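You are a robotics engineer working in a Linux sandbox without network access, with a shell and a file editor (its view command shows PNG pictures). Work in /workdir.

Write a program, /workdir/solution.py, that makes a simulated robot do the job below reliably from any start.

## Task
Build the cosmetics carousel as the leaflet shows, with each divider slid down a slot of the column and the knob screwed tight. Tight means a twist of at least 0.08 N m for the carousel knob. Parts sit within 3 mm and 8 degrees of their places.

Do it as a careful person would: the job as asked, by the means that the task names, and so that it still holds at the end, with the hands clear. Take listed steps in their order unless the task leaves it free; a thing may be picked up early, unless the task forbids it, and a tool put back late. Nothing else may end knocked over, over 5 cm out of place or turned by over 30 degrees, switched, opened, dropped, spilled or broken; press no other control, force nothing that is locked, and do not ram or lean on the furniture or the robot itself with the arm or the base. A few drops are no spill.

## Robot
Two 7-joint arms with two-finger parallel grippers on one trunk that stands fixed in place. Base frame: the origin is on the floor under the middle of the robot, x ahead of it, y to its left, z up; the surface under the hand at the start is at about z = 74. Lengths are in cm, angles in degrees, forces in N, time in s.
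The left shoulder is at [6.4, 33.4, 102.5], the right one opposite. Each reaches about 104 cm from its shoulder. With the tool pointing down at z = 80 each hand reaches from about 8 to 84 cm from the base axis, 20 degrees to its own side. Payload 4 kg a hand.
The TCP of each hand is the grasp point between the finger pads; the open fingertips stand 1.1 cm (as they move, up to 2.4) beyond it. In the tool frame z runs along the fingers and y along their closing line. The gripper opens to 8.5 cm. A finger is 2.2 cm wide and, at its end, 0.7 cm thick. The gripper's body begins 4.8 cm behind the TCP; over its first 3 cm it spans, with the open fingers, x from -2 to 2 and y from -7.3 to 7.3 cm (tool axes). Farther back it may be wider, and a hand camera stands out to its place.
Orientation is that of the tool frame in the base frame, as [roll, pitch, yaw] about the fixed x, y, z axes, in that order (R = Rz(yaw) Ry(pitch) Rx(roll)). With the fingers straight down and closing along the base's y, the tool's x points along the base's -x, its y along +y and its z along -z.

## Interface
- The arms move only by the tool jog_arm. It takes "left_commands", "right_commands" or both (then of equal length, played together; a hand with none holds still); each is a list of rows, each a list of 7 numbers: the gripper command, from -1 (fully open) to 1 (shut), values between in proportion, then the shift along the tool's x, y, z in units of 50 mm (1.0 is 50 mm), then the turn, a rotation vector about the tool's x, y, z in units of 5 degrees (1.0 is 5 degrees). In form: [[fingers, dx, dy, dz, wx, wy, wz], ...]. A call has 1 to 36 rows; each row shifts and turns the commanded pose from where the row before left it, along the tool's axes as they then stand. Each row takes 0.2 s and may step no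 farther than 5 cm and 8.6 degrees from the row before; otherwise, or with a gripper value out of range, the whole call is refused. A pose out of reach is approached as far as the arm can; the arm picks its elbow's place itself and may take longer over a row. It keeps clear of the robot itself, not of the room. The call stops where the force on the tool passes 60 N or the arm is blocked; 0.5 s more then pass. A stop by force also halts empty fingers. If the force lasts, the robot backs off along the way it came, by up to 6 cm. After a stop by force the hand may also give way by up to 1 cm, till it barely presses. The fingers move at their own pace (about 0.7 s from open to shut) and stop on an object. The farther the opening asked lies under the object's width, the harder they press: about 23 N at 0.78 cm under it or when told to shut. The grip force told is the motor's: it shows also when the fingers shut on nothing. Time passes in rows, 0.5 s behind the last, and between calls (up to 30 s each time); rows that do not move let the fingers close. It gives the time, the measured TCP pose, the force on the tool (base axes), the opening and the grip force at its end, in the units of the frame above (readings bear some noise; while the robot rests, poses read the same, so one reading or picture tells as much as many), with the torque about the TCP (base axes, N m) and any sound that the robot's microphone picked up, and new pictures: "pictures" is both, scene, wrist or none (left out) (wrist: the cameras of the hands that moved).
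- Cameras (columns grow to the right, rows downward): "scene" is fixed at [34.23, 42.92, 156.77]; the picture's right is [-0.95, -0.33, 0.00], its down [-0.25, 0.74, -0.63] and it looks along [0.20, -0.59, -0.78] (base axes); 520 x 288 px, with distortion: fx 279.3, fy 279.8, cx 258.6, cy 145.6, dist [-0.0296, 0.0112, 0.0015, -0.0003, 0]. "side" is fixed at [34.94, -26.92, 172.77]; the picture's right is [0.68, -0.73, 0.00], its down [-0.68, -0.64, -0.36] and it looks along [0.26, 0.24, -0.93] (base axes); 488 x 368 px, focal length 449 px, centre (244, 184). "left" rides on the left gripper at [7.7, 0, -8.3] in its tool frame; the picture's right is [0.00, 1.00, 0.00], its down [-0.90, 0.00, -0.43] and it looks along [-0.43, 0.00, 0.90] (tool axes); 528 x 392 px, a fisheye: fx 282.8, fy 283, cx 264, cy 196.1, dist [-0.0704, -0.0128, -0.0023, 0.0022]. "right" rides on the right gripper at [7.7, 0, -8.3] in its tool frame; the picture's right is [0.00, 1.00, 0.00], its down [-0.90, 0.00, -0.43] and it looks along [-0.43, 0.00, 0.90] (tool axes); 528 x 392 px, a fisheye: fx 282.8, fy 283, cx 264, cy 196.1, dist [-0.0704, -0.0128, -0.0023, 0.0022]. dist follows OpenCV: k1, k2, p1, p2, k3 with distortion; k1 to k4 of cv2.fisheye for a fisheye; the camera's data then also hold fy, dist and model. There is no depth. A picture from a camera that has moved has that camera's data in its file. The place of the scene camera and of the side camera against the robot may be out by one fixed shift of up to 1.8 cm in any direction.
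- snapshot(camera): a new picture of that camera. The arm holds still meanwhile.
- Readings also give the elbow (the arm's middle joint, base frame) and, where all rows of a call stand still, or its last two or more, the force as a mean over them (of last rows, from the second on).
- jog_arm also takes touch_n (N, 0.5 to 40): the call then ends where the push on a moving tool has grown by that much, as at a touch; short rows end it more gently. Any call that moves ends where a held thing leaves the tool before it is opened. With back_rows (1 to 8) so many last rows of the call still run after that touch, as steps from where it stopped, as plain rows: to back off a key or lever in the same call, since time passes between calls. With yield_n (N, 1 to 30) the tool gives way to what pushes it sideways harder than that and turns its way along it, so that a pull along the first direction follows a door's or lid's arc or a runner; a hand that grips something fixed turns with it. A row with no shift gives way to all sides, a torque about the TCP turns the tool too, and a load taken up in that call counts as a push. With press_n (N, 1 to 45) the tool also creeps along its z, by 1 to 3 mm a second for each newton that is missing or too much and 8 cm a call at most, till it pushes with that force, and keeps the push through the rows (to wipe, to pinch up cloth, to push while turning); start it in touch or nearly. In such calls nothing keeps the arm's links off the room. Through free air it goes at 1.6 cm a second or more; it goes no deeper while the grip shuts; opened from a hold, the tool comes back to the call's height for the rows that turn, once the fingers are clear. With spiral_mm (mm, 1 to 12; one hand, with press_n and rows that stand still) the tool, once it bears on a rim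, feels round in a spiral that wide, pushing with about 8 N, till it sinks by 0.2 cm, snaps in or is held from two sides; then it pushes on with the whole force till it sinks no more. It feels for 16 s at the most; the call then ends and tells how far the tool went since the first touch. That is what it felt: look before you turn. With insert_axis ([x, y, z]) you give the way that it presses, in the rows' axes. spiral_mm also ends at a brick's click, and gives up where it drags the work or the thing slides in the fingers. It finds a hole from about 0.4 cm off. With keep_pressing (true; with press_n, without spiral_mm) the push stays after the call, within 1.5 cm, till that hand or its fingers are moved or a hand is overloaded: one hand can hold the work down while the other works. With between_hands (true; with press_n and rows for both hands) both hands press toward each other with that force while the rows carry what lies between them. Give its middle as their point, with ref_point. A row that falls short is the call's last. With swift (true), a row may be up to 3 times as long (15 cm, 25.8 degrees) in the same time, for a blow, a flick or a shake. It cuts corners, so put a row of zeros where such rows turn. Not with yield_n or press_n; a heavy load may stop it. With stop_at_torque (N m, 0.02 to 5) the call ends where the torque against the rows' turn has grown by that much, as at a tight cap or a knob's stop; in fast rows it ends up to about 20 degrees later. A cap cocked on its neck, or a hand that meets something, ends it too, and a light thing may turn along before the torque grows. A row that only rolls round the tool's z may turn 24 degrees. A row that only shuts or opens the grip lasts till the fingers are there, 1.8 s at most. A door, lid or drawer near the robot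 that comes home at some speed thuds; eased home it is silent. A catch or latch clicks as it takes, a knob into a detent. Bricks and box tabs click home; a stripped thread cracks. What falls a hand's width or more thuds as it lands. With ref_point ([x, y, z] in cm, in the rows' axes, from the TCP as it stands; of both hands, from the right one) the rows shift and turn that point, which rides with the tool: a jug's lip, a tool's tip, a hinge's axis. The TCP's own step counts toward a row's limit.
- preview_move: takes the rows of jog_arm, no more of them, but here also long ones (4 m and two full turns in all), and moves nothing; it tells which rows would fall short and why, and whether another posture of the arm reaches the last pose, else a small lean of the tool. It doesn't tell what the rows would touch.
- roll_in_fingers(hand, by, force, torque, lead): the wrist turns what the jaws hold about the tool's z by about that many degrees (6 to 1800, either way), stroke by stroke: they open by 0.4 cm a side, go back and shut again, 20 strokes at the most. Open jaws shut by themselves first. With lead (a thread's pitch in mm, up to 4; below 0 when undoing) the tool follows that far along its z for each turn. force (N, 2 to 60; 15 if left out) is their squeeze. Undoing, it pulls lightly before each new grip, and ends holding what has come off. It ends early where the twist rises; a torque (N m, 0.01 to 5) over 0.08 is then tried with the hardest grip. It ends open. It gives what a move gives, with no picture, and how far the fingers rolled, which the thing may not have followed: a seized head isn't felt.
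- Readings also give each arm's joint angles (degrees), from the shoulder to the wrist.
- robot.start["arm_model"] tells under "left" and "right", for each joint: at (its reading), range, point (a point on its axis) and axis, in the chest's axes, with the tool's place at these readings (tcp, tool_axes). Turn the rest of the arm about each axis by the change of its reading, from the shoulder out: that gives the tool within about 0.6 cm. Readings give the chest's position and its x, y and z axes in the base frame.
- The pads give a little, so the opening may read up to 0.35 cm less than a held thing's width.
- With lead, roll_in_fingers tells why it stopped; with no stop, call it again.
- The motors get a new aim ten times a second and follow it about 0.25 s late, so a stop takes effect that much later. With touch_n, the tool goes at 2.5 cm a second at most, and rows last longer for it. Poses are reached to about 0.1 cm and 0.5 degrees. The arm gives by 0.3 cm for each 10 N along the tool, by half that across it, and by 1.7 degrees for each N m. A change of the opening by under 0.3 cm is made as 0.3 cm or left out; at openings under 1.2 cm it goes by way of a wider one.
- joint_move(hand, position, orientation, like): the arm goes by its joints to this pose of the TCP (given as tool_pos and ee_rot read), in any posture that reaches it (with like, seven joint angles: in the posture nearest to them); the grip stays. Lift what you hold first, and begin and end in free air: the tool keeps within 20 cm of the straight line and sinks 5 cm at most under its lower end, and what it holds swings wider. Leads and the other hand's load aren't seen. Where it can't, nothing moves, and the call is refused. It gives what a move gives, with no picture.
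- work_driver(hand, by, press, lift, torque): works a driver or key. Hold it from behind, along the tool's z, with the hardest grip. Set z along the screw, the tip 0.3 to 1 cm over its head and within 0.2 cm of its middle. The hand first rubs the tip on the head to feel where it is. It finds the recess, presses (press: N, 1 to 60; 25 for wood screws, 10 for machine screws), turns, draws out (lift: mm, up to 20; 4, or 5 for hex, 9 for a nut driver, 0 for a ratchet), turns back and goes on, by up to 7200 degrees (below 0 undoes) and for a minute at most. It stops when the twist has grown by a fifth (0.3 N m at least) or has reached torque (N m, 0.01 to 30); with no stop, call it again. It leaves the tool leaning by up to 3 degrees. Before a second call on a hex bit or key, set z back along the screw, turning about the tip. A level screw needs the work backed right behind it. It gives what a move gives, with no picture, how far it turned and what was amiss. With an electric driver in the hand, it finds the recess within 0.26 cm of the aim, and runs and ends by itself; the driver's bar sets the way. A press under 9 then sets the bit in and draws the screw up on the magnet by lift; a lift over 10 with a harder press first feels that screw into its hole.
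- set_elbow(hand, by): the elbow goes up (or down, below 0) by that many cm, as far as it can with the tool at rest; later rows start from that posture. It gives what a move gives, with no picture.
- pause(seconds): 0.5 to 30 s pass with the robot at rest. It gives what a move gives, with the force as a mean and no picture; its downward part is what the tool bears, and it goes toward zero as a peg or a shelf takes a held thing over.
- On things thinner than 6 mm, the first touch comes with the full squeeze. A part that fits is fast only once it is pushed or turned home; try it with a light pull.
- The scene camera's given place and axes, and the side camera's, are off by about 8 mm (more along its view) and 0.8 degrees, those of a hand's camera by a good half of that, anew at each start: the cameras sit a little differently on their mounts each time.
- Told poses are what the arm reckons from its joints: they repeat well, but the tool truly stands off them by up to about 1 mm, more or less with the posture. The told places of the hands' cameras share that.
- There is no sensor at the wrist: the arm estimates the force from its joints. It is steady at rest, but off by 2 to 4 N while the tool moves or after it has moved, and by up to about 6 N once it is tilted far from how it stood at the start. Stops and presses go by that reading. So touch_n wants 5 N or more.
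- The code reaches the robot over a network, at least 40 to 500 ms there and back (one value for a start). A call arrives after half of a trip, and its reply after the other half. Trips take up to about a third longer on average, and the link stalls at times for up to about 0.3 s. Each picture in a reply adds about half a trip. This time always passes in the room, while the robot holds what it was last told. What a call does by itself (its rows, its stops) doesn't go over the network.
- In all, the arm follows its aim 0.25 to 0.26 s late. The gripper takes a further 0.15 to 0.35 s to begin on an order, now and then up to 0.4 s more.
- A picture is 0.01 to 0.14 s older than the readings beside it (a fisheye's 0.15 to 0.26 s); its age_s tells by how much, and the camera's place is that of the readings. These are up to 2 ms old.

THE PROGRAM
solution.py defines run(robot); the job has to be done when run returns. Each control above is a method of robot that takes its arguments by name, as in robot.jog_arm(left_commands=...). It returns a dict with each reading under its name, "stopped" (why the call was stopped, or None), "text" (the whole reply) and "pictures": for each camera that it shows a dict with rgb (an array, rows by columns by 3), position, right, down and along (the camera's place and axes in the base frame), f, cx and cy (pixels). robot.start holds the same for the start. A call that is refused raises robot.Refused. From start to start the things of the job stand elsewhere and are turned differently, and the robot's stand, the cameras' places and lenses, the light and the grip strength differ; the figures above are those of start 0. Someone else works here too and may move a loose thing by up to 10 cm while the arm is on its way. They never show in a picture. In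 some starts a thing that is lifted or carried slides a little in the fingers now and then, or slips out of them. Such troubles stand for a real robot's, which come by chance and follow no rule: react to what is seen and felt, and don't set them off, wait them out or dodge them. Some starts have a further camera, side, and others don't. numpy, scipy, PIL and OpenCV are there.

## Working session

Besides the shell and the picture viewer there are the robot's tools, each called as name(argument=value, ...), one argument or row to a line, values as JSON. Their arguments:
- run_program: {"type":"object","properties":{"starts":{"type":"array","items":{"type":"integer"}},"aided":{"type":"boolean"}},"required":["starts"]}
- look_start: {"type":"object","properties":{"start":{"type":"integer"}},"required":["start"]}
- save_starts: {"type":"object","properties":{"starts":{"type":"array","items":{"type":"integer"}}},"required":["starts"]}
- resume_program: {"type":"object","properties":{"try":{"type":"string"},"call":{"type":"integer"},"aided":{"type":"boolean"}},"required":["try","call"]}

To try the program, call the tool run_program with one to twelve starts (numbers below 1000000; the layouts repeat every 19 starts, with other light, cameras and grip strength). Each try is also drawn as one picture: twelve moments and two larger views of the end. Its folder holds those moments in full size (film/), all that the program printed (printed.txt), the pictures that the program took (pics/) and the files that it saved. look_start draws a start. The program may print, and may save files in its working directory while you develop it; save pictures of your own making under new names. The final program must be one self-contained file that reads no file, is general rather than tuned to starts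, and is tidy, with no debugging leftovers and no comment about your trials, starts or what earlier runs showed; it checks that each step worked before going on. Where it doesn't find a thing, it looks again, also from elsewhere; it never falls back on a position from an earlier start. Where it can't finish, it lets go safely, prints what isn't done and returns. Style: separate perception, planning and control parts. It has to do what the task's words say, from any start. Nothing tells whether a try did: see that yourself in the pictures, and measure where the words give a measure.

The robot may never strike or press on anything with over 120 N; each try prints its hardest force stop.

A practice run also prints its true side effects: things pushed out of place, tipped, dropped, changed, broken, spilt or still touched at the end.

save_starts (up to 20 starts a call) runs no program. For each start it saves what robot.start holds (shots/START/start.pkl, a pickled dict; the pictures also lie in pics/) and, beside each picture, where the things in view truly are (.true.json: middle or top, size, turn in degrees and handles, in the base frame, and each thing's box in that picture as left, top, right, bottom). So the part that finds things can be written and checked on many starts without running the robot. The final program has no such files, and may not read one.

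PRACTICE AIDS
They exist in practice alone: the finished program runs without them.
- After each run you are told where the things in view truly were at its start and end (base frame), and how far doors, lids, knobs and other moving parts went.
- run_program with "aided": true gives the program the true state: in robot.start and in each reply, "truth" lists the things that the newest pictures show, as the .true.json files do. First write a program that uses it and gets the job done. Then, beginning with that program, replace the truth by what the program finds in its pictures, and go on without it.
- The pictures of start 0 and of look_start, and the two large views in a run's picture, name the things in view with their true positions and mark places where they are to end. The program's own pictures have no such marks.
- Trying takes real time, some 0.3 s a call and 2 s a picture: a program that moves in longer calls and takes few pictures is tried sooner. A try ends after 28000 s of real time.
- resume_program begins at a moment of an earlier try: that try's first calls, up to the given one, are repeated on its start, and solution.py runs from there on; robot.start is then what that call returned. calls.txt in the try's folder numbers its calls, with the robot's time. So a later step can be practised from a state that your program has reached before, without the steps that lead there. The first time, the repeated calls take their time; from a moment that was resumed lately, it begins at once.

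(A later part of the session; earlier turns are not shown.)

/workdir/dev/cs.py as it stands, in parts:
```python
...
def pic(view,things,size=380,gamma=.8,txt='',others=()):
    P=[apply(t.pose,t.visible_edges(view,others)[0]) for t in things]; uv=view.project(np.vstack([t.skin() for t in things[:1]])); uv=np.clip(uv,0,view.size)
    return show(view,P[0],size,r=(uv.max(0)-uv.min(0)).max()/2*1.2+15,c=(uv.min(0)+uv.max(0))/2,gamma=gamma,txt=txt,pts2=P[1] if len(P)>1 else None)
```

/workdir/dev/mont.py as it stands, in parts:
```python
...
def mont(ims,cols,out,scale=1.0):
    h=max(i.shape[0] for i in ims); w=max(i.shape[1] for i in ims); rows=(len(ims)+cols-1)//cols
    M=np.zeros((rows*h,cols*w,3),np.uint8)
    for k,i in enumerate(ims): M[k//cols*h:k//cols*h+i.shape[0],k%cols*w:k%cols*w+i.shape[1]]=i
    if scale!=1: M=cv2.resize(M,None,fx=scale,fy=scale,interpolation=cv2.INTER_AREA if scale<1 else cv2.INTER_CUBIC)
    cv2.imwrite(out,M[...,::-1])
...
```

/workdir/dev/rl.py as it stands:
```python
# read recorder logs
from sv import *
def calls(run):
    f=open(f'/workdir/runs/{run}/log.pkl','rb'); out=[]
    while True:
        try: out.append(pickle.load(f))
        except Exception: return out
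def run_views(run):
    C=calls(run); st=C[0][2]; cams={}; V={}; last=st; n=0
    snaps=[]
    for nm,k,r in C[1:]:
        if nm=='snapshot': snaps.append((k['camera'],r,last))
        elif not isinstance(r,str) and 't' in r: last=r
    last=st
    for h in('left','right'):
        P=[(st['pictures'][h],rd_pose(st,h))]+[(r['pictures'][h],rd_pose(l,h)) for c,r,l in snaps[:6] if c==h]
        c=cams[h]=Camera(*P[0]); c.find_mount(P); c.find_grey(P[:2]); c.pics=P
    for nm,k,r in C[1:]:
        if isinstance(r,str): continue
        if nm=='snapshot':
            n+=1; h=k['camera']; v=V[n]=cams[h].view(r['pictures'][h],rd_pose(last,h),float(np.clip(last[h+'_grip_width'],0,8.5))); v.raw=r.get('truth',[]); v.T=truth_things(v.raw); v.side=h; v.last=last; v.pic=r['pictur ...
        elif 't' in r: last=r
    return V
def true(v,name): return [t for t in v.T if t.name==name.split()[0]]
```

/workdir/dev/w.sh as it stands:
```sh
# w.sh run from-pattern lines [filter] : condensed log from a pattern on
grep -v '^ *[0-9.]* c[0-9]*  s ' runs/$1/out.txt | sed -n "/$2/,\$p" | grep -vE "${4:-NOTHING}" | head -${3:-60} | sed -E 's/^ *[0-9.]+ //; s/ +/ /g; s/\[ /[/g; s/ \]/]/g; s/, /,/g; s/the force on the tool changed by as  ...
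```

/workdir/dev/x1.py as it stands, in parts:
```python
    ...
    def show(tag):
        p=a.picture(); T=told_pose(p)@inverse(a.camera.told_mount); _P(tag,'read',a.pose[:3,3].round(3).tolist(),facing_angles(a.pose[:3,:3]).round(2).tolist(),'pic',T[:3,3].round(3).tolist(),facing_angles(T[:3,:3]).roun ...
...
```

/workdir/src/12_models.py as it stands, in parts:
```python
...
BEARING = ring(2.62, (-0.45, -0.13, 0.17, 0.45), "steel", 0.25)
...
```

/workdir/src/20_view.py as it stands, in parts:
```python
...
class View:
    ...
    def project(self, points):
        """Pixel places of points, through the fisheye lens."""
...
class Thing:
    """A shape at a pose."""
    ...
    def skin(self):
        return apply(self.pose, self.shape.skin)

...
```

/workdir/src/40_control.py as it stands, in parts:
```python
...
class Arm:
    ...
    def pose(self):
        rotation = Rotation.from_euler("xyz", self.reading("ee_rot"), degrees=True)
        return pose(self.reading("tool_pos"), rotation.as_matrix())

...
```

run_program(
  starts=[38,43,47,29],
  aided=true,
)

```text
start 38: the program ran to its end; ended at 801 s after 353 calls; force stops 0; side effects: none; picture: runs/013_start38/film.png
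truly, at the start (base frame, cm): thrust bearing middle [64.5, 24.5, 75.9], turned 90.0 degrees; large carousel dish middle [60.5, 10.5, 76.0], turned 90.0 degrees; slotted column middle [41.8, -4.6, 75.8], turned 22.0 degrees; pink divider middle [54.6, -25.0, 79.3], turned -180.0 degrees; pink divider middle [54.6, -31.0, 79.3], turned -180.0 degrees; pink divider middle [54.6, -37.0, 79.3], turned -180.0 degrees; pink divider middle [54.6, -43.0, 79.3], turned -180.0 degrees; small carousel dish middle [67.5, -27.5, 75.6], turned 90.0 degrees; carousel washer middle [66.5, -37.5, 75.9], turned 90.0 degrees; carousel knob middle [72.0, -18.0, 76.4], turned 110.0 degrees; carousel foot middle [59.0, -10.0, 81.9], turned 90.0 degrees; carousel parts board middle [61.5, -10.0, 75.3], turned -90.0 degrees; blue t-shirt middle [58.3, -70.5, 77.2], its own corners (two of the hem, then the upper outer ends) [[50.4, -71.0, 74.1], [57.6, -70.2, 74.1], [63.3, -80.4, 74.1], [52.8, -62.9, 74.1]], the middle of its top edge [66.7, -72.8, 74.5], 21% lying open
truly, at the end (base frame, cm): thrust bearing middle [37.7, 12.0, 76.0], turned 132.0 degrees; large carousel dish middle [37.6, 11.9, 77.6], turned 125.0 degrees; slotted column middle [37.6, 11.9, 81.4], turned 91.0 degrees; pink divider middle [37.7, 7.6, 81.3], turned -90.0 degrees; pink divider middle [33.3, 11.8, 81.3], turned -179.0 degrees; pink divider middle [41.9, 12.1, 81.3], turned 1.0 degrees; pink divider middle [37.5, 16.3, 81.3], turned 91.0 degrees; small carousel dish middle [37.7, 11.9, 86.6], turned 130.0 degrees; carousel washer middle [37.6, 11.9, 86.5], turned 158.0 degrees; carousel knob middle [37.6, 11.9, 88.3], turned 110.0 degrees; blue t-shirt middle [58.3, -70.5, 77.2], its own corners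 (two of the hem, then the upper outer ends) [[50.4, -71.0, 74.1], [57.6, -70.2, 74.1], [63.3, -80.4, 74.1], [52.8, -62.9, 74.1]], the middle of its top edge [66.7, -72.8, 74.5], 21% lying open
The carousel is built and its knob is tight.

start 43: the program ran to its end; ended at 806 s after 350 calls; force stops 0; side effects: none; picture: runs/013_start43/film.png
truly, at the start (base frame, cm): thrust bearing middle [64.5, 34.5, 75.9], turned 90.0 degrees; large carousel dish middle [48.2, 43.4, 75.7], turned 116.0 degrees; slotted column middle [73.0, 24.7, 79.4], turned 36.0 degrees; pink divider middle [54.6, -15.0, 79.3], turned -180.0 degrees; pink divider middle [54.6, -21.0, 79.3], turned -180.0 degrees; pink divider middle [54.6, -27.0, 79.3], turned -180.0 degrees; pink divider middle [54.6, -33.0, 79.3], turned -180.0 degrees; small carousel dish middle [72.6, -38.8, 75.6], turned -1.0 degrees; carousel washer middle [66.5, -27.5, 75.9], turned 90.0 degrees; carousel knob middle [40.5, -33.5, 75.4], turned 32.0 degrees; carousel foot middle [59.0, 0.0, 81.9], turned 90.0 degrees; carousel parts board middle [61.5, 0.0, 75.3], turned -90.0 degrees
truly, at the end (base frame, cm): thrust bearing middle [39.0, 0.0, 76.0], turned -165.0 degrees; large carousel dish middle [39.1, 0.0, 77.6], turned -6.0 degrees; slotted column middle [39.0, 0.0, 81.4], turned -89.0 degrees; pink divider middle [39.0, 4.4, 81.3], turned 89.0 degrees; pink divider middle [39.0, -4.3, 81.3], turned -90.0 degrees; pink divider middle [34.6, 0.1, 81.3], turned 180.0 degrees; pink divider middle [43.4, 0.0, 81.3], turned 1.0 degrees; small carousel dish middle [39.1, 0.0, 86.6], turned 51.0 degrees; carousel washer middle [38.9, 0.1, 86.5], turned 134.0 degrees; carousel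 knob middle [39.0, 0.1, 88.3], turned 26.0 degrees; blue t-shirt middle [58.3, -60.5, 77.2], its own corners (two of the hem, then the upper outer ends) [[50.4, -61.0, 74.1], [57.6, -60.2, 74.1], [63.3, -70.4, 74.1], [52.8, -52.9, 74.1]], the middle of its top edge [66.7, -62.8, 74.5], 21% lying open
The carousel is built and its knob is tight.

start 47: the program ran to its end; ended at 777 s after 342 calls; force stops 0; side effects: none; picture: runs/013_start47/film.png
truly, at the start (base frame, cm): thrust bearing middle [74.5, 24.5, 75.9], turned 90.0 degrees; large carousel dish middle [60.8, 8.6, 76.0], turned -85.0 degrees; slotted column middle [60.8, 26.3, 79.4], turned 63.0 degrees; pink divider middle [64.6, -25.0, 79.3], turned -180.0 degrees; pink divider middle [64.6, -31.0, 79.3], turned -180.0 degrees; pink divider middle [64.6, -37.0, 79.3], turned -180.0 degrees; pink divider middle [64.6, -43.0, 79.3], turned -180.0 degrees; small carousel dish middle [77.5, -27.5, 75.6], turned 90.0 degrees; carousel washer middle [76.5, -37.5, 75.9], turned 90.0 degrees; carousel knob middle [51.1, -46.6, 75.5], turned 89.0 degrees; blue t-shirt middle [68.3, -70.5, 77.2], its own corners (two of the hem, then the upper outer ends) [[60.4, -71.0, 74.1], [67.6, -70.2, 74.1], [73.3, -80.4, 74.1], [62.8, -62.9, 74.1]], the middle of its top edge [76.7, -72.8, 74.5], 21% lying open
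truly, at the end (base frame, cm): thrust bearing middle [40.0, -1.4, 76.0], turned -141.0 degrees; large carousel dish middle [40.0, -1.4, 77.6], turned -119.0 degrees; slotted column middle [40.0, -1.4, 81.4], turned -6.0 degrees; pink divider middle [35.6, -1.0, 81.3], turned 174.0 degrees; pink divider middle [39.5, -5.8, 81.3], turned -97.0 degrees; pink divider middle [44.4, -1.8, 81.3], turned -6.0 degrees; pink divider middle [40.4, 2.9, 81.3], turned 85.0 degrees; small carousel dish middle [40.0, -1.4, 86.6], turned 61.0 degrees; carousel washer middle [39.9, -1.4, 86.5], turned 129.0 degrees; carousel knob middle [40.0, -1.4, 88.3], turned 57.0 degrees; blue t-shirt middle [68.3, -70.5, 77.2], its own corners (two of the hem, then the upper outer ends) [[60.4, -71.0, 74.1], [67.6, -70.2, 74.1], [73.3, -80.4, 74.1], [62.8, -62.9, 74.1]], the middle of its top edge [76.7, -72.8, 74.5], 21% lying open
The carousel is built and its knob is tight.

start 29: the program ran to its end; ended at 569 s after 287 calls; force stops 0; side effects: none; picture: runs/013_start29/film.png
truly, at the start (base frame, cm): thrust bearing middle [64.5, 24.5, 75.9], turned 90.0 degrees; large carousel dish middle [48.8, 22.9, 76.0], turned -123.0 degrees; slotted column middle [78.3, 9.5, 78.6], turned 90.0 degrees; pink divider middle [54.6, -25.0, 79.3], turned -180.0 degrees; pink divider middle [54.6, -31.0, 79.3], turned -180.0 degrees; pink divider middle [54.6, -37.0, 79.3], turned -180.0 degrees; pink divider middle [54.6, -43.0, 79.3], turned -180.0 degrees; small carousel dish middle [56.5, -52.2, 75.3], turned -122.0 degrees; carousel washer middle [66.5, -37.5, 75.9], turned 90.0 degrees; carousel knob middle [74.5, -19.4, 76.4], turned -19.0 degrees; carousel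 foot middle [59.0, -10.0, 81.9], turned 90.0 degrees; carousel parts board middle [61.5, -10.0, 75.3], turned -90.0 degrees
truly, at the end (base frame, cm): thrust bearing middle [39.1, -0.1, 76.0], turned -164.0 degrees; large carousel dish middle [39.1, -0.1, 77.6], turned -156.0 degrees; slotted column middle [39.1, 0.0, 81.4], turned -92.0 degrees; pink divider middle [39.0, -4.4, 81.3], turned -90.0 degrees; pink divider middle [34.7, 0.2, 81.3], turned 178.0 degrees; pink divider middle [43.5, -0.1, 81.3], turned -1.0 degrees; pink divider middle [30.1, 8.1, 74.3], turned 123.0 degrees; small carousel dish middle [56.5, -52.2, 75.3], turned -122.0 degrees; carousel washer middle [66.5, -37.5, 75.9], turned 90.0 degrees; carousel knob middle [74.5, -19.4, 76.4], turned -19.0 degrees; blue t-shirt middle [58.3, -70.5, 77.2], its own corners (two of the hem, then the upper outer ends) [[50.4, -71.0, 74.1], [57.6, -70.2, 74.1], [63.3, -80.4, 74.1], [52.8, -62.9, 74.1]], the middle of its top edge [66.7, -72.8, 74.5], 21% lying open
Not done: divider 4, small dish, washer, knob (gave up on the divider 4: there is no room or reach to grip the divider 4).
```

```bash
cd /workdir; for r in runs/013_*; do echo $r; grep -E 'TROUBLE|HUNT|CRASH|END|REFUSED|spiral' $r/out.txt | cut -c1-200; done; grep -h 'roll' runs/013_start38/out.txt | cut -c1-600
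```

```text
runs/013_start29
 397.6 c194 TROUBLE the divider 4 slipped out of the fingers
 401.9 c197 HUNT divider 4
 410.0 c203 TROUBLE there is no room or reach to grip the divider 4
 414.8 c205 HUNT divider 4
 471.9 c228   . jog_ r 3 {'press_n': 8, 'spiral_mm': 3, 'insert_axis': [-0.0749787268263277, -0.013922878665792462, 0.9970879319163182]} [38.82, 3.57, 94.34] F [-0.1, 0.8, 7.9] w 0.39 j [ 32  30 -24  
 486.5 c239 TROUBLE the divider 4 doesn't sit right
 491.4 c241 TROUBLE there is no room or reach to grip the divider 4
 494.6 c243 HUNT divider 4
 502.1 c249 TROUBLE there is no room or reach to grip the divider 4
 507.6 c251 HUNT divider 4
 515.4 c257 TROUBLE there is no room or reach to grip the divider 4
 520.4 c259 HUNT divider 4
 528.1 c265 TROUBLE there is no room or reach to grip the divider 4
 533.8 c267 HUNT divider 4
 541.6 c273 TROUBLE there is no room or reach to grip the divider 4
 547.2 c275 HUNT divider 4
 555.0 c281 TROUBLE there is no room or reach to grip the divider 4
 568.5 c287 END real 1473
runs/013_start38
 101.2 c52 TROUBLE the bearing isn't where it was
 104.2 c54 HUNT bearing
 158.6 c82 TROUBLE the bearing doesn't sit right
 175.4 c91 TROUBLE the fingers missed the bearing
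 229.8 c116 TROUBLE the bearing doesn't sit right
 433.8 c228   . jog_ r 3 {'press_n': 8, 'spiral_mm': 3, 'insert_axis': [0.001745328365898309, 0.0017453257076118802, 0.9999969538288953]} [33.72, 11.92, 86.93] F [-1.2, 1.6, 0.5] w 0.42 j [ 65  39  11
 800.6 c353 END real 2271
runs/013_start43
 233.0 c117   . jog_ r 3 {'press_n': 8, 'spiral_mm': 3, 'insert_axis': [0.038387809087519945, -0.008720103312265972, 0.9992248675406771]} [39.0, -3.64, 86.96] F [-0.7, -0.9, 0.3] w 0.39 j [ 42  30   0
 275.9 c141   . jog_ r 3 {'press_n': 8, 'spiral_mm': 3, 'insert_axis': [0.006981260297961552, -0.003490566350510936, 0.9999695385116512]} [35.2, 0.12, 86.88] F [-0.1, -1.2, 0.1] w 0.39 j [ 59  30  16 
 437.3 c235   . jog_ r 3 {'press_n': 8, 'spiral_mm': 3, 'insert_axis': [-0.026176948307873153, -0.006978867994418439, 0.9996329640317003]} [39.01, 0.12, 88.7] F [-1.2, -0.3, 1.4] w 2.61 j [40 30 -7 98
 483.2 c266 TROUBLE the knob slipped out of the fingers
 487.2 c269 HUNT knob
 524.5 c288 TROUBLE the knob slipped out of the fingers
 528.5 c291 HUNT knob
 806.3 c350 END real 2400
runs/013_start47
 197.6 c109 TROUBLE the divider 1 slipped out of the fingers
 201.2 c112 HUNT divider 1
 354.2 c201   . jog_ r 3 {'press_n': 8, 'spiral_mm': 3, 'insert_axis': [0.14090123193758267, -0.010367314013583723, 0.9899693740912469]} [43.73, -1.72, 95.19] F [2.7, 2.8, 6.7] w 0.4 j [  9  36 -55  9
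 354.2 c202 TROUBLE the divider 4 didn't go in
 384.8 c213   . jog_ r 3 {'press_n': 8, 'spiral_mm': 3, 'insert_axis': [0.17020949916603254, 0.0017198603572034896, 0.9854063976218134]} [43.64, -1.21, 95.22] F [1.7, -1.3, 6.8] w 0.4 j [ 12  35 -52  
 384.8 c214 TROUBLE the divider 4 didn't go in
 420.8 c225   . jog_ r 3 {'press_n': 8, 'spiral_mm': 3, 'insert_axis': [0.19765734037912616, 0.0017108950873397594, 0.9802696815837214]} [43.71, -1.51, 87.26] F [0.4, -1.8, -2.3] w 0.4 j [ 16  38 -45 
 494.9 c271   . jog_ r 3 {'press_n': 8, 'spiral_mm': 3, 'insert_axis': [-0.24022804247726376, -1.1102230246251565e-16, 0.9707164815781908]} [39.67, -1.74, 88.98] F [2.4, -0.1, 0.5] w 2.6 j [ 28  24 -1
 777.3 c342 END real 2528
 674.5 c342   . roll r 0 {'by': 900, 'force': 15, 'torque': 0.15, 'lead': 1.25} [37.67, 12.05, 90.51] F [-1.1, 2.3, 0.5] w 4.1 j [  72   42   32   76  -23   68 -158]  TEXT fingers rolled: 900.0 strokes: 6
 734.4 c343   . roll r 0 {'by': 900, 'force': 15, 'torque': 0.15, 'lead': 1.25} [37.64, 12.0, 90.09] F [0.8, -0.1, -0.7] w 4.1 j [  74   43   36   78  -27   68 -175]  TEXT fingers rolled: 740.0 strokes: 5
 788.0 c344   . roll r 0 {'by': 900, 'force': 15, 'torque': 0.15, 'lead': 1.25} [37.65, 11.98, 89.85] F [0.9, 1.5, -0.7] w 4.14 j [  64   40   18   78  -14   64 -118] the twist at the wrist rose to the torque asked for TEXT fingers rolled: 502.0 strokes: 5 stopped: the twist at the wrist rose to the torque asked for
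```

```bash
cd /workdir; for r in runs/013_*; do echo $r; grep -E '=====|END' $r/out.txt | awk '{printf "%s:%s(%s) ", $4, $NF, $1}'; echo; done; sh dev/w.sh 013_start38 '===== bearing' 110 'look #| . jog_ . [0-9]+  \[' 200
```

```text
runs/013_start29
foot:112(19.3) bearing:337(75.1) large:439(132.2) column:525(174.6) divider:703(251.2) divider:801(295.7) divider:903(336.0) divider:1017(378.0) real:1473(568.5) 
runs/013_start38
foot:91(15.8) bearing:241(56.1) large:662(277.3) column:749(315.2) divider:845(357.4) divider:934(396.4) divider:1053(440.6) divider:1153(477.0) small:1241(517.1) washer:1323(552.5) knob:1406(582.9) real:2271(800.6) 
runs/013_start43
foot:98(16.1) bearing:250(56.8) large:344(107.7) column:425(148.6) divider:527(191.7) divider:660(240.5) divider:781(283.1) divider:893(326.6) small:1001(368.5) washer:1110(406.9) knob:1208(442.8) real:2400(806.3) 
runs/013_start47
foot:90(14.4) bearing:243(55.1) large:342(107.3) column:422(146.1) divider:504(182.2) divider:647(240.6) divider:737(273.9) divider:825(309.2) small:1250(427.3) washer:1336(461.1) knob:1505(500.0) real:2528(777.3) 
c30 ===== bearing real 241
c30 plan bearing right [64.36 23.91 77.68] [77.8 45. 0.] final=True
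c34 id 0.57 bearing [64.56 24.52 76.24] tilt0.7 az149 yaw-0.3 TRUE [64.5,24.5,75.9] y90.0 t0
c34 plan bearing right [64.37 23.86 77.93] [74.2 45. -0.] final=True
c36 r 7 T [64.37,23.86,77.9] F [-0.8,-1.1,-0.7] w 7.33 j [19 73 -40 60 9 20 45] 
c36 lower left -0.03
c40 hand d[-0.05 -0. 0.04] rot[-0. -0.2 -0.] world [36.09 6.02 89.7] t0 TRUE [36.0,6.0,89.4] y151.0 t1
c42 hand d[-0. -0.01 0.] rot[0. 0.1 0.] world [42.08 10.57 89.7] t0 TRUE [41.9,10.6,89.4] y151.0 t1
c42 rod True stack [37.8 11.99 81.] TRUE [37.7,11.9,81.0] y133.0 t0
c42 aim seat [37.8 11.99 76.05]
c44 hand d[-0.03 -0. 0.02] rot[0. -0.1 0.] world [37.81 11.96 89.81] t0 TRUE [37.7,12.0,89.6] y151.0 t1
c45 r 15 T [38.28,11.52,89.0] F [-0.9,1.4,-1.3] w 5.21 j [2 67 -66 79 14 59 84] 
c45 lower left -0.01
c46 hand d[0.03 -0. -0.02] rot[-0. 1.4 -0.] world [37.79 11.99 87.28] t1 TRUE [37.7,12.0,87.0] y151.0 t1
c47 r 25 {'touch_n': 12.0} [38.28,11.55,78.13] F [-1.4,0.5,0.3] w 5.21 j [3 76 -60 80 18 51 89] 
c47 lower left 0.06
c52 shows False [37.8 11.99 76.05] TRUE [37.6,12.0,76.0] y151.0 t0
c52 id 0.00 None TRUE [37.6,12.0,76.0] y151.0 t0
c52 id 0.03 bearing [34.54 7.79 76.26] tilt0.2 az25 yaw0.0 TRUE [37.6,12.0,76.0] y151.0 t0
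c52 id 0.08 bearing [35.25 8.2 76.57] tilt0.2 az19 yaw0.0 TRUE [37.6,12.0,76.0] y151.0 t0
c52 TROUBLE the bearing isn't where it was
c54 HUNT bearing
c60 id 0.35 bearing [37.6 12.1 76.34] tilt0.3 az-117 yaw45.3 TRUE [37.6,12.0,76.0] y151.0 t0
c60 id 0.41 bearing [37.62 12.09 76.46] tilt0.3 az-35 yaw45.2 TRUE [37.6,12.0,76.0] y151.0 t0
c60 plan bearing right [37.85 11.58 78.85] [115.1 35. 0.] final=True
c64 id 0.17 bearing [37.66 12.09 76.35] tilt0.8 az-139 yaw45.2 TRUE [37.6,12.0,76.0] y151.0 t0
c64 id 0.17 bearing [37.66 12.09 76.35] tilt0.8 az-139 yaw45.2 TRUE [37.6,12.0,76.0] y151.0 t0
c64 id 0.18 bearing [37.66 12.09 76.33] tilt1.5 az-136 yaw45.3 TRUE [37.6,12.0,76.0] y151.0 t0
c64 plan bearing right [37.93 11.59 78.72] [118.4 35. 0.] final=True
c66 r 7 T [37.95,11.6,78.76] F [0.5,1.5,0.6] w 7.33 j [7 62 -51 95 17 31 70] 
c66 lower left 0.04
c70 hand d[-0.1 -0.02 0.06] rot[0. -0.3 0.] world [33.28 7.43 89.64] t0 TRUE [33.2,7.3,89.5] y137.0 t0
c72 hand d[-0.03 -0. 0.01] rot[0. -1.3 0.] world [40.82 8.96 89.59] t2 TRUE [40.8,8.9,89.4] y138.0 t1
c72 rod True stack [37.7 11.98 81.] TRUE [37.7,11.9,81.0] y133.0 t0
c72 aim seat [37.7 11.98 76.05]
c74 hand d[0.02 -0. -0.02] rot[-0. 0.1 -0.] world [37.64 12.07 89.91] t0 TRUE [37.6,12.0,89.7] y138.0 t2
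c75 r 16 T [37.9,11.36,89.77] F [-0.6,-0.3,-0.8] w 5.05 j [3 47 -54 101 7 29 59] 
c75 lower left 0.01
c76 hand d[-0.01 0. 0.] rot[-0. -0. -0.] world [37.73 11.9 87.25] t0 TRUE [37.7,11.8,87.1] y138.0 t2
c77 r 25 {'touch_n': 12.0} [37.88,11.4,78.83] F [1.2,2.7,1.9] w 5.05 j [7 58 -47 104 13 16 62] 
c77 lower left -0.04
c82 shows False [37.7 11.98 76.05] TRUE [37.6,11.9,76.0] y138.0 t0
c82 id 0.17 bearing [37.66 11.96 76.39] tilt0.7 az-144 yaw-75.1 TRUE [37.6,11.9,76.0] y138.0 t0
c82 id 0.17 bearing [37.66 11.96 76.39] tilt0.7 az-144 yaw-75.1 TRUE [37.6,11.9,76.0] y138.0 t0
c82 id 0.17 bearing [37.65 11.95 76.4] tilt1.3 az-139 yaw-74.9 TRUE [37.6,11.9,76.0] y138.0 t0
c82 TROUBLE the bearing doesn't sit right
c84 plan bearing right [37.85 11.43 78.78] [110.7 35. 0.] final=True
c88 id 0.22 bearing [37.66 11.97 76.38] tilt0.7 az-138 yaw-75.2 TRUE [37.6,11.9,76.0] y138.0 t0
c88 id 0.22 bearing [37.66 11.97 76.38] tilt0.7 az-138 yaw-75.2 TRUE [37.6,11.9,76.0] y138.0 t0
c88 id 0.22 bearing [37.66 11.97 76.37] tilt1.3 az-137 yaw-75.1 TRUE [37.6,11.9,76.0] y138.0 t0
c88 plan bearing right [37.92 11.48 78.76] [117.7 35. 0.] final=True
c90 r 7 T [38.01,11.47,78.75] F [0.1,-0.6,-1.2] w 7.37 j [7 61 -49 96 14 30 71] 
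c90 lower left -0.01
c91 TROUBLE the fingers missed the bearing
c94 plan bearing right [37.92 11.48 78.76] [117.7 35. 0.] final=True
c98 id 0.15 bearing [37.74 12.08 76.39] tilt0.1 az-33 yaw-75.1 TRUE [37.7,12.0,76.0] y136.0 t0
c98 id 0.15 bearing [37.74 12.08 76.39] tilt0.1 az-33 yaw-75.1 TRUE [37.7,12.0,76.0] y136.0 t0
c98 id 0.28 bearing [37.73 12.09 76.33] tilt0.7 az-131 yaw-75.1 TRUE [37.7,12.0,76.0] y136.0 t0
c98 plan bearing right [37.92 11.56 78.73] [108.9 35. 0.] final=True
c100 r 8 T [37.89,11.58,78.7] F [-0.7,-0.1,-1.1] w 7.33 j [9 58 -46 102 10 20 66] 
c100 lower left -0.03
c104 hand d[-0.11 0. 0.1] rot[0. -0.2 0.] world [33.2 7.39 89.62] t0 TRUE [33.2,7.3,89.5] y133.0 t0
c106 hand d[0.02 -0.01 -0.01] rot[-0. 0.1 -0.] world [40.74 8.98 89.65] t0 TRUE [40.7,8.9,89.5] y132.0 t0
c106 rod True stack [37.72 12.03 81.] TRUE [37.6,11.9,81.0] y133.0 t0
c106 aim seat [37.72 12.03 76.05]
c108 hand d[0. 0.01 -0.01] rot[-0. 0. -0.] world [37.72 11.99 89.82] t0 TRUE [37.7,11.9,89.7] y132.0 t0
c109 r 15 T [37.84,11.56,89.73] F [0.2,1.5,-0.4] w 5.05 j [6 45 -50 100 3 31 61] 
c109 lower left -0.00
c110 hand d[0.01 0. -0.] rot[-0. -1.2 -0.] world [37.71 12.05 87.26] t2 TRUE [37.7,12.0,87.1] y133.0 t1
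c111 r 25 {'touch_n': 12.0} [37.82,11.59,78.82] F [3.2,-2.3,-1.4] w 5.05 j [10 56 -44 103 8 17 64] 
c111 lower left -0.00
c116 shows False [37.72 12.03 76.05] TRUE [37.6,12.0,76.0] y133.0 t0
c116 id 0.20 bearing [37.63 12.05 76.37] tilt0.8 az-140 yaw-75.0 TRUE [37.6,12.0,76.0] y133.0 t0
c116 id 0.20 bearing [37.63 12.05 76.37] tilt0.8 az-140 yaw-75.0 TRUE [37.6,12.0,76.0] y133.0 t0
c116 id 0.21 bearing [37.65 12.05 76.4] tilt0.9 az-132 yaw-74.9 TRUE [37.6,12.0,76.0] y133.0 t0
c116 TROUBLE the bearing doesn't sit right
c118 plan bearing right [37.82 11.52 78.79] [108.1 35. 0.] final=True
c122 id 0.28 bearing [37.63 12.05 76.4] tilt0.9 az-132 yaw-74.9 TRUE [37.6,12.0,76.0] y133.0 t0
c122 id 0.28 bearing [37.63 12.05 76.4] tilt0.9 az-132 yaw-74.9 TRUE [37.6,12.0,76.0] y133.0 t0
c122 id 0.28 bearing [37.63 12.06 76.39] tilt1.7 az-133 yaw-74.8 TRUE [37.6,12.0,76.0] y133.0 t0
c122 plan bearing right [37.8 11.52 78.78] [107.2 35. 0.] final=True
c124 r 7 T [37.82,11.54,78.76] F [0.6,0.0,0.4] w 7.37 j [10 56 -43 103 4 18 70] 
c124 lower left -0.02
c128 hand d[-0.13 0.02 0.16] rot[0. -0. 0.] world [33.23 7.5 89.51] t0 TRUE [33.2,7.4,89.4] y131.0 t0
c130 hand d[0.01 -0. -0.] rot[0. 0.1 0.] world [40.76 9.08 89.52] t0 TRUE [40.7,9.0,89.3] y131.0 t0
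c130 rod True stack [37.7 12.08 81.] TRUE [37.6,11.9,81.0] y133.0 t0
c130 aim seat [37.7 12.08 76.05]
c132 hand d[0. 0.01 0.] rot[-0. 0.1 -0.] world [37.72 12.07 89.86] t0 TRUE [37.7,12.0,89.7] y131.0 t0
c133 r 16 T [37.81,11.52,89.82] F [-0.7,-0.8,-1.3] w 5.05 j [8 43 -46 100 -3 30 66] 
c133 lower left 0.00
c134 hand d[-0. 0. 0.03] rot[0. 0.1 0.] world [37.7 12.05 87.23] t0 TRUE [37.7,12.0,87.1] y131.0 t0
c135 r 25 {'touch_n': 12.0} [37.81,11.56,78.86] F [-1.4,-1.3,-0.7] w 5.05 j [11 55 -42 104 2 17 69] 
c135 lower left -0.08
c140 shows True [37.7 12.08 76.05] TRUE [37.7,12.0,76.0] y132.0 t0
c140 ===== large dish real 662
c140 plan large dish right [61.2 2.27 77.91] [4.9 -0. 0.] final=True
c144 id 0.77 large dish [60.47 10.63 76.02] tilt0.4 az-50 yaw0.1 TRUE [60.5,10.5,76.0] y90.0 t0
c144 plan large dish right [61.88 2.42 77.97] [9.7 -0. 0.] final=True
c146 r 7 T [61.93,2.44,77.97] F [0.3,1.9,0.5] w 2.51 j [36 63 9 51 -9 67 -18] 
c146 lower left 0.00
c150 hand d[0.03 0.04 0.14] rot[-0.4 0.1 -0.] world [30.23 18.02 90.36] t0 TRUE [30.3,17.9,90.3] y125.0 t1
c152 hand d[0. 0.01 -0.02] rot[-0.2 -0. 0.] world [28.76 11.97 90.29] t1 TRUE [28.8,11.9,90.2] y125.0 t1
c152 rod True stack [37.58 12.03 81.] TRUE [37.6,11.9,81.0] y133.0 t0
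c152 aim seat [37.58 12.03 77.6]
c154 hand d[0. 0. 0.01] rot[-0. -0.1 0.] world [37.62 12.1 90.43] t1 TRUE [37.7,12.0,90.4] y125.0 t1
c155 r 16 T [43.45,6.16,89.93] F [-0.6,1.6,-1.4] w 0.49 j [46 39 1 79 -2 63 0] 
c155 lower left 0.05
c156 hand d[0. -0. -0.] rot[-0.1 -0. -0.] world [37.56 12.01 87.98] t0 TRUE [37.6,11.9,87.9] y125.0 t0
c157 r 24 {'touch_n': 12.0} [43.42,6.15,79.58] F [-1.5,1.2,1.5] w 0.49 j [47 47 2 85 -3 49 2] 
c157 lower left -0.12
```

```bash
cd /workdir; cat dev/cs.py; grep -E ' c(3[0-9]|4[0-9]|5[0-2]|11[0-6]) +look' runs/013_start38/out.txt; cat dev/t21.py
```

```text
from rl import *
SH={**{n:s for n,(s,_) in PARTS.items()},'board':BOARD,'leaflet':LEAFLET}
def mk(t): return None if t is None else Thing(t[0],HOLDER if 'holder' in t[0] else SH[t[0]],t[1].copy())
def cases(runs,kinds):
    for run in runs:
        V=run_views(run); f=open(f'/workdir/runs/{run}/cases.pkl','rb')
        while True:
            try: c=pickle.load(f)
            except EOFError: break
            if c['kind'] not in kinds or any(n is None for n,_ in c['views']): continue
            c['views']=[V[n].holding(mk(h)) if h else V[n] for n,h in c['views']]; c['id']=f"{run[1:3]}_{run.split('start')[1]}/{c['call']}"
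            if 'things' in c:
                S=c['scene']=Scene(); S.things={t[0]:mk(t) for t in c['things']}; S.built=c['built']; S.scenery=[S.things.get('leaflet',S.things['board'])]
            yield c
def runs_for(pat,part=None):
    R=sorted(p.split('/')[-2] for q in pat.split(',') for p in glob.glob(f'/workdir/runs/{q}*/cases.pkl')); return R if part is None else R[int(part)::2]
def raw(views,name,near):
    c=[t for v in views[::-1] for t in v.raw if name.split()[0] in t['name'] and 'centre' in t]
    return min(c,key=lambda t:np.linalg.norm(np.array(t['centre'])-near)) if c else None
def errs(name,place,t):
    tl=angle_between(place[:3,2],UP); tt=t['tilt']
    if name!='knob' and 'dish' not in name: tl,tt=min(tl,180-tl),min(tt,180-tt)
    return np.linalg.norm(place[:3,3]-t['centre']),abs(tl-tt)
def pic(view,things,size=380,gamma=.8,txt='',others=()):
    P=[apply(t.pose,t.visible_edges(view,others)[0]) for t in things]; uv=view.project(np.vstack([t.skin() for t in things[:1]])); uv=np.clip(uv,0,view.size)
    return show(view,P[0],size,r=(uv.max(0)-uv.min(0)).max()/2*1.2+15,c=(uv.min(0)+uv.max(0))/2,gamma=gamma,txt=txt,pts2=P[1] if len(P)>1 else None)
  56.1 c30  look #11 [33.38 14.57 98.72] [59.9  0.5  0.2]
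  59.6 c32  look #12 [59.38 24.95 88.6 ] [78.  44.8 -0.1]
  61.3 c34  look #13 [64.34 23.89 82.74] [77.3 45.3  0.3]
  73.0 c40  look #14 [36.58  5.54 91.42] [134.6  45.2   0.2]
  78.2 c42  look #15 [42.56 10.11 91.43] [135.5  44.7  -0.1]
  80.5 c44  look #16 [38.3  11.49 91.57] [134.9  45.3   0.1]
  84.6 c46  look #17 [38.28 11.52 89.  ] [134.8  45.2   0.1]
  94.0 c50  look #18 [38.24 11.52 83.16] [134.8  45.2   0.1]
 101.2 c52  look #19 [33.09  5.49 89.08] [135.   44.9  -0.1]
 215.0 c110  look #38 [37.84 11.56 89.73] [105.2  34.8   0.3]
 224.3 c114  look #39 [37.83 11.6  83.85] [105.3  34.8   0.2]
 229.8 c116  look #40 [31.67  7.34 89.82] [105.   34.8  -0.1]
from cs import *
import sv
exec(sys.argv[3] if len(sys.argv)>3 else '',sv.__dict__); ims=[]; E_=collections.defaultdict(list)
for c in cases(runs_for(sys.argv[2],sys.argv[1]),['refind','shows']):
    S=c['scene']; n=c['name']; vs=c['views']; old=S.things[n]; t=raw(vs,n,old.position)
    if t is None: continue
    if c['kind']=='shows':
        ok=S.shows(n,c['place'],vs); true=np.linalg.norm(c['place'][:3,3]-t['centre'])<.3
        if ok!=true: print(c['id'],n,'shows',ok,true); ims.append(pic(vs[0],[old],txt=c['id']))
        continue
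    r=S.refind(n,vs)
    if r is None: print(c['id'],n,'NONE',t['centre'],t['tilt']); ims.append(pic(vs[-1],[old],txt=c['id'])); continue
    t=raw(vs,n,r.position); e=errs(n,r.pose,t); d=r.position-t['centre']; E_[n[:3]].append(d)
    if e[0]>.27 or e[1]>3: print(c['id'],n,d.round(2),'%.0f/%d'%(e[1],t['tilt'])); ims.append(pic(vs[-1],[r,old],txt=c['id']))
print(len(ims),'bad',' '.join(f'{k}{len(v)} xy%.2f z%.2f+-%.2f'%(np.median(np.linalg.norm(np.array(v)[:,:2],axis=1)),np.median(v,0)[2],np.std(np.clip(v,-.4,.4),0)[2]) for k,v in E_.items() if len(v)>2))
if ims: mont(ims[:12],4,f'v/h{sys.argv[1]}.png')
```

```bash
cd /workdir; cat dev/rl.py dev/mont.py dev/p3.sh; cat > dev/t22.py <<'E'
from cs import *
V=run_views('013_start38'); ims=[]
for n,c in ((13,[64.5,24.5,75.9]),(18,[37.65,12,76.03]),(19,[37.65,12,76.03]),(39,[37.65,12,76.03])):
    t=Thing('bearing',BEARING,pose(c)); ims+=[pic(V[n],[t],400,txt=str(n))]
    uv=V[n].project(t.skin()); ims+=[show(V[n],np.zeros((0,3)),400,r=(uv.max(0)-uv.min(0)).max()/2*1.2+15,c=(uv.min(0)+uv.max(0))/2,gamma=.8)]
mont(ims,4,'v/a.png')
E
python3 dev/t22.py
```

```text
# read recorder logs
from sv import *
def calls(run):
    f=open(f'/workdir/runs/{run}/log.pkl','rb'); out=[]
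    while True:
        try: out.append(pickle.load(f))
        except Exception: return out
def run_views(run):
    C=calls(run); st=C[0][2]; cams={}; V={}; last=st; n=0
    snaps=[]
    for nm,k,r in C[1:]:
        if nm=='snapshot': snaps.append((k['camera'],r,last))
        elif not isinstance(r,str) and 't' in r: last=r
    last=st
    for h in('left','right'):
        P=[(st['pictures'][h],rd_pose(st,h))]+[(r['pictures'][h],rd_pose(l,h)) for c,r,l in snaps[:6] if c==h]
        c=cams[h]=Camera(*P[0]); c.find_mount(P); c.find_grey(P[:2]); c.pics=P
    for nm,k,r in C[1:]:
        if isinstance(r,str): continue
        if nm=='snapshot':
            n+=1; h=k['camera']; v=V[n]=cams[h].view(r['pictures'][h],rd_pose(last,h),float(np.clip(last[h+'_grip_width'],0,8.5))); v.raw=r.get('truth',[]); v.T=truth_things(v.raw); v.side=h; v.last=last; v.pic=r['pictures'][h]; v.cam=cams[h]; v.reply=r
        elif 't' in r: last=r
    return V
def true(v,name): return [t for t in v.T if t.name==name.split()[0]]
import sys,pickle,numpy as np,cv2
def mont(ims,cols,out,scale=1.0):
    h=max(i.shape[0] for i in ims); w=max(i.shape[1] for i in ims); rows=(len(ims)+cols-1)//cols
    M=np.zeros((rows*h,cols*w,3),np.uint8)
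    for k,i in enumerate(ims): M[k//cols*h:k//cols*h+i.shape[0],k%cols*w:k%cols*w+i.shape[1]]=i
    if scale!=1: M=cv2.resize(M,None,fx=scale,fy=scale,interpolation=cv2.INTER_AREA if scale<1 else cv2.INTER_CUBIC)
    cv2.imwrite(out,M[...,::-1])
def label(im,t):
    im=np.ascontiguousarray(im).copy(); cv2.putText(im,t,(4,14),0,0.5,(255,0,0),1); return im
if __name__=='__main__':
    L=pickle.load(open(sys.argv[1],'rb')); idx=eval(sys.argv[2]) if len(sys.argv)>2 else range(len(L))
    mont([label(L[i]['pictures'][L[i]['cam']]['rgb'],f"{i} {L[i]['tag']}") for i in idx],int(sys.argv[3]) if len(sys.argv)>3 else 3,'v/a.png',float(sys.argv[4]) if len(sys.argv)>4 else 1)
f=$1; shift; (python3 $f 0 "$@" > /tmp/a1 2>&1 & python3 $f 1 "$@" > /tmp/a2 2>&1; wait); cat /tmp/a1 /tmp/a2
```

View /workdir/v/a.png

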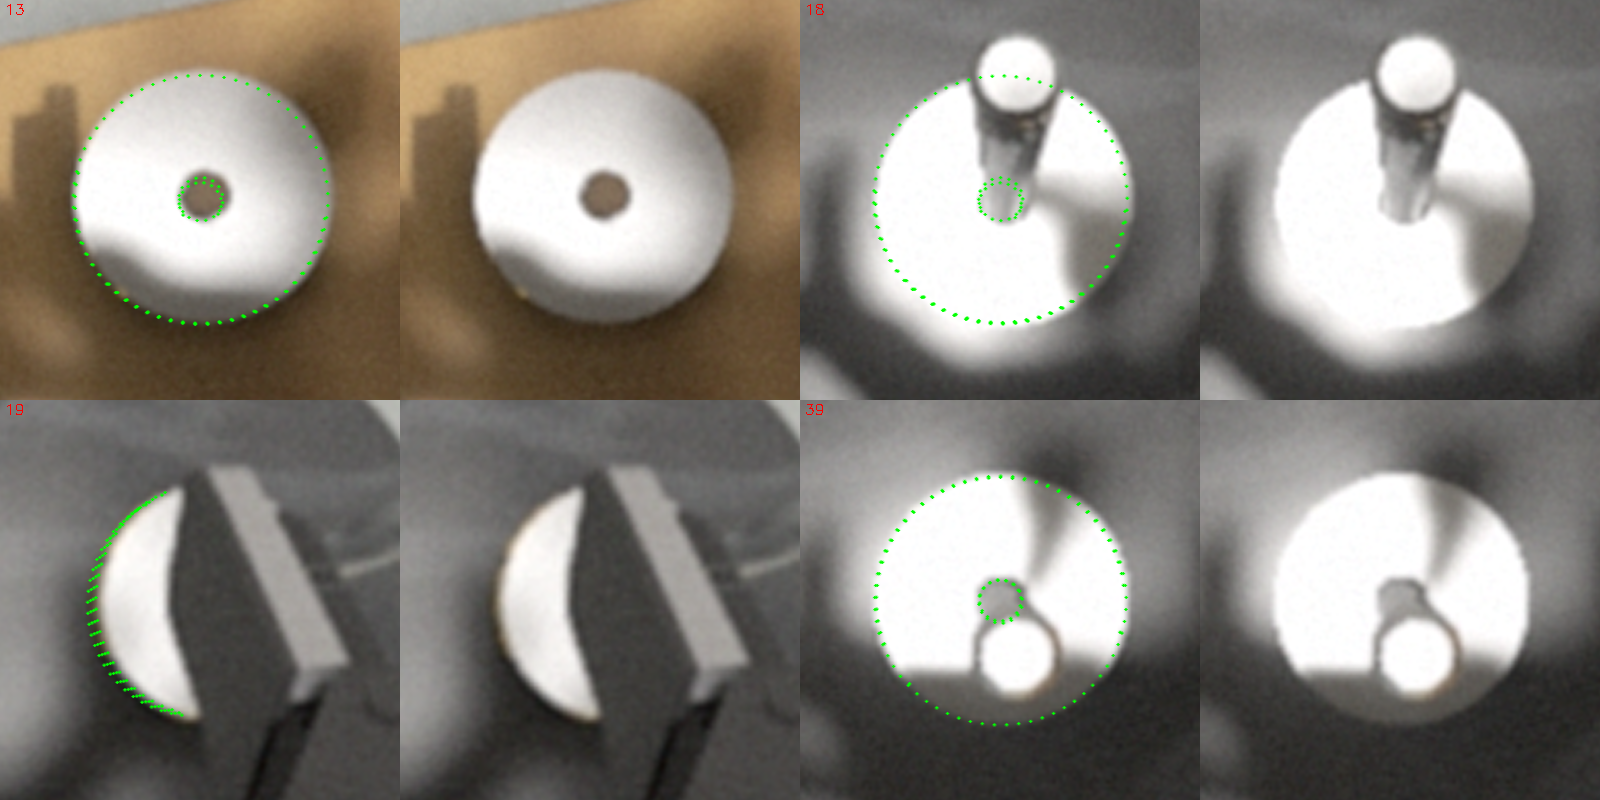

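```bash
cd /workdir; sh dev/w.sh 013_start29 '===== divider 4' 75 'look #| . jog_ . [0-9]+  \[' 200
```

```text
c185 ===== divider 4 real 1017
c185 plan divider 4 right [55.43 -43.07 83.63] [-0.3 -12. -0.] final=True
c189 id 0.40 divider 4 [54.61 -43.04 79.32] tilt0.1 az25 yaw-0.1 TRUE [54.6,-43.0,79.3] y-180.0 t0
c189 plan divider 4 right [55.39 -43.04 83.79] [-0.1 -12. 0.] final=True
c191 r 7 T [55.42,-43.03,83.76] F [-0.1,0.9,0.9] w 2.6 j [-8 46 4 77 0 68 11] 
c191 lower left -0.03
c194 TROUBLE the divider 4 slipped out of the fingers
c197 HUNT divider 4
c203 id 0.20 divider 4 [62.12 -34.54 75.12] tilt89.8 az11 yaw100.9 TRUE [61.1,-32.1,78.3] y-69.0 t90
c203 id 0.21 divider 4 [62.13 -34.53 75.12] tilt89.8 az11 yaw100.9 TRUE [61.1,-32.1,78.3] y-69.0 t90
c203 plan divider 4 None
c203 TROUBLE there is no room or reach to grip the divider 4
c205 HUNT divider 4
c211 id 0.18 divider 4 [60.15 -32.27 77.31] tilt0.5 az-44 yaw10.9 TRUE [61.1,-32.1,78.3] y-69.0 t90
c211 id 0.20 divider 4 [60.42 -32.22 77.31] tilt0.5 az-22 yaw-169.2 TRUE [61.1,-32.1,78.3] y-69.0 t90
c211 plan divider 4 right [59.93 -32.32 81.81] [10.8 -0. -0.] final=True
c215 id 0.29 divider 4 [62.22 -31.93 77.16] tilt0.6 az3 yaw-168.9 TRUE [61.1,-32.1,78.3] y-69.0 t90
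c215 id 0.29 divider 4 [62.22 -31.93 77.16] tilt0.6 az3 yaw-168.9 TRUE [61.1,-32.1,78.3] y-69.0 t90
c215 id 0.29 divider 4 [62.21 -31.93 77.16] tilt0.7 az3 yaw-168.9 TRUE [61.1,-32.1,78.3] y-69.0 t90
c215 plan divider 4 right [61.72 -32.02 81.65] [11.1 -0. 0.] final=True
c217 r 8 T [61.68,-32.02,81.7] F [0.6,1.2,0.8] w 2.55 j [0 46 0 80 0 53 11] 
c217 lower left 0.05
c221 hand d[-0.4 0.02 0.32] rot[0.4 -4.5 -0.6] world [36.37 -4.94 93.39] t4 TRUE [36.3,-5.6,94.9] y26.0 t90
c223 hand d[0.01 0. -0.01] rot[0.2 0.1 0.1] world [42.25 0.99 93.33] t5 TRUE [42.2,0.3,94.8] y74.0 t90
c223 rod True stack [39.08 -0.12 81.] TRUE [39.1,0.0,81.0] y105.0 t0
c223 turn column [39.08 -0.12 81.4] tilt0.0 az0 yaw89.0 TRUE [39.1,0.0,81.4] y-92.0 t0
c223 aim seat [39.16 4.28 81.3]
c225 hand d[0.01 0. -0.01] rot[-0. 0. -0.1] world [39.11 4.29 91.7] t0 TRUE [39.0,3.5,93.2] y-100.0 t86
c226 r 16 T [39.14,3.73,95.04] F [-0.5,1.1,2.2] w 0.39 j [30 30 -25 88 11 60 32] stopped in row 12 (right hand): TOUCH
c227 r 8 T [39.09,3.77,94.95] F [-0.8,1.5,1.7] w 0.39 j [31 30 -24 89 11 60 31] stopped in row 5 (right hand): TOUCH
c227 lower left 1.02
c228 r 3 {'press_n': 8,'spiral_mm': 3,'insert_axis': [-0.0749787268263277,-0.013922878665792462,0.9970879319163182]} [38.82,3.57,94.34] F [-0.1,0.8,7.9] w 0.39 j [32 30 -24 89 12 61 31] TEXT right joi
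c229 hand d[-0.01 -0.01 0.01] rot[0. -0.1 -0.2] world [38.92 3.97 89.49] t2 TRUE [38.8,3.1,91.1] y100.0 t95
c230 r 20 {'touch_n': 12.0} [38.78,4.15,93.53] F [0.0,1.2,1.5] w 0.39 j [32 31 -24 90 13 59 30] stopped in row 5 (right hand): TOUCH
c231 r 18 {'touch_n': 12.0} [38.81,4.14,93.21] F [-0.6,0.8,0.4] w 0.39 j [32 31 -24 90 13 58 30] stopped in row 5 (right hand): TOUCH
c232 r 17 {'touch_n': 12.0} [38.79,4.19,92.92] F [0.1,1.0,0.6] w 0.39 j [32 31 -24 90 13 58 30] stopped in row 4 (right hand): TOUCH
c233 r 17 {'touch_n': 12.0} [38.82,4.14,92.68] F [-0.7,2.4,1.1] w 0.39 j [32 32 -24 90 13 58 30] stopped in row 4 (right hand): TOUCH
c233 lower left 6.43
c234 hand d[0. -0.02 -0.] rot[-0.1 -0. 0.3] world [38.9 4.58 87.83] t1 TRUE [38.8,3.3,90.2] y91.0 t120
c239 shows False [39.16 4.28 81.3] TRUE [34.7,0.2,81.3] y178.0 t0
c239 id 0.00 divider 4 [39.09 4.58 81.82] tilt1.2 az-122 yaw-88.4 TRUE [34.7,0.2,81.3] y178.0 t0
c239 id 0.37 divider 4 [30.17 8.1 74.68] tilt90.1 az33 yaw-56.6 TRUE [30.1,8.1,74.3] y123.0 t90
c239 id 0.37 divider 4 [30.17 8.09 74.65] tilt90.2 az33 yaw-56.6 TRUE [30.1,8.1,74.3] y123.0 t90
c239 TROUBLE the divider 4 doesn't sit right
c241 plan divider 4 None
c241 TROUBLE there is no room or reach to grip the divider 4
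c243 HUNT divider 4
c249 id 0.40 divider 4 [30.17 8.09 74.31] tilt90.5 az34 yaw-56.5 TRUE [30.1,8.1,74.3] y123.0 t90
c249 id 0.40 divider 4 [30.17 8.09 74.29] tilt90.7 az33 yaw-56.6 TRUE [30.1,8.1,74.3] y123.0 t90
c249 plan divider 4 None
c249 TROUBLE there is no room or reach to grip the divider 4
c251 HUNT divider 4
c257 id 0.41 divider 4 [30.2 8.05 74.43] tilt90.5 az33 yaw-56.7 TRUE [30.1,8.1,74.3] y123.0 t90
c257 plan divider 4 None
c257 TROUBLE there is no room or reach to grip the divider 4
c259 HUNT divider 4
c265 id 0.40 divider 4 [30.19 8.08 74.32] tilt90.4 az33 yaw-56.8 TRUE [30.1,8.1,74.3] y123.0 t90
c265 id 0.40 divider 4 [30.2 8.08 74.3] tilt90.6 az33 yaw-56.8 TRUE [30.1,8.1,74.3] y123.0 t90
c265 plan divider 4 None
c265 TROUBLE there is no room or reach to grip the divider 4
c267 HUNT divider 4
c273 id 0.38 divider 4 [30.18 8.07 74.27] tilt90.5 az33 yaw-56.5 TRUE [30.1,8.1,74.3] y123.0 t90
c273 id 0.38 divider 4 [30.18 8.07 74.25] tilt90.9 az33 yaw-56.5 TRUE [30.1,8.1,74.3] y123.0 t90
c273 plan divider 4 None
c273 TROUBLE there is no room or reach to grip the divider 4
c275 HUNT divider 4
c281 id 0.40 divider 4 [30.18 8.07 74.36] tilt90.3 az33 yaw-56.6 TRUE [30.1,8.1,74.3] y123.0 t90
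c281 id 0.40 divider 4 [30.18 8.07 74.34] tilt90.5 az33 yaw-56.6 TRUE [30.1,8.1,74.3] y123.0 t90
c281 plan divider 4 None
c281 TROUBLE there is no room or reach to grip the divider 4
c287 END real 1473
```

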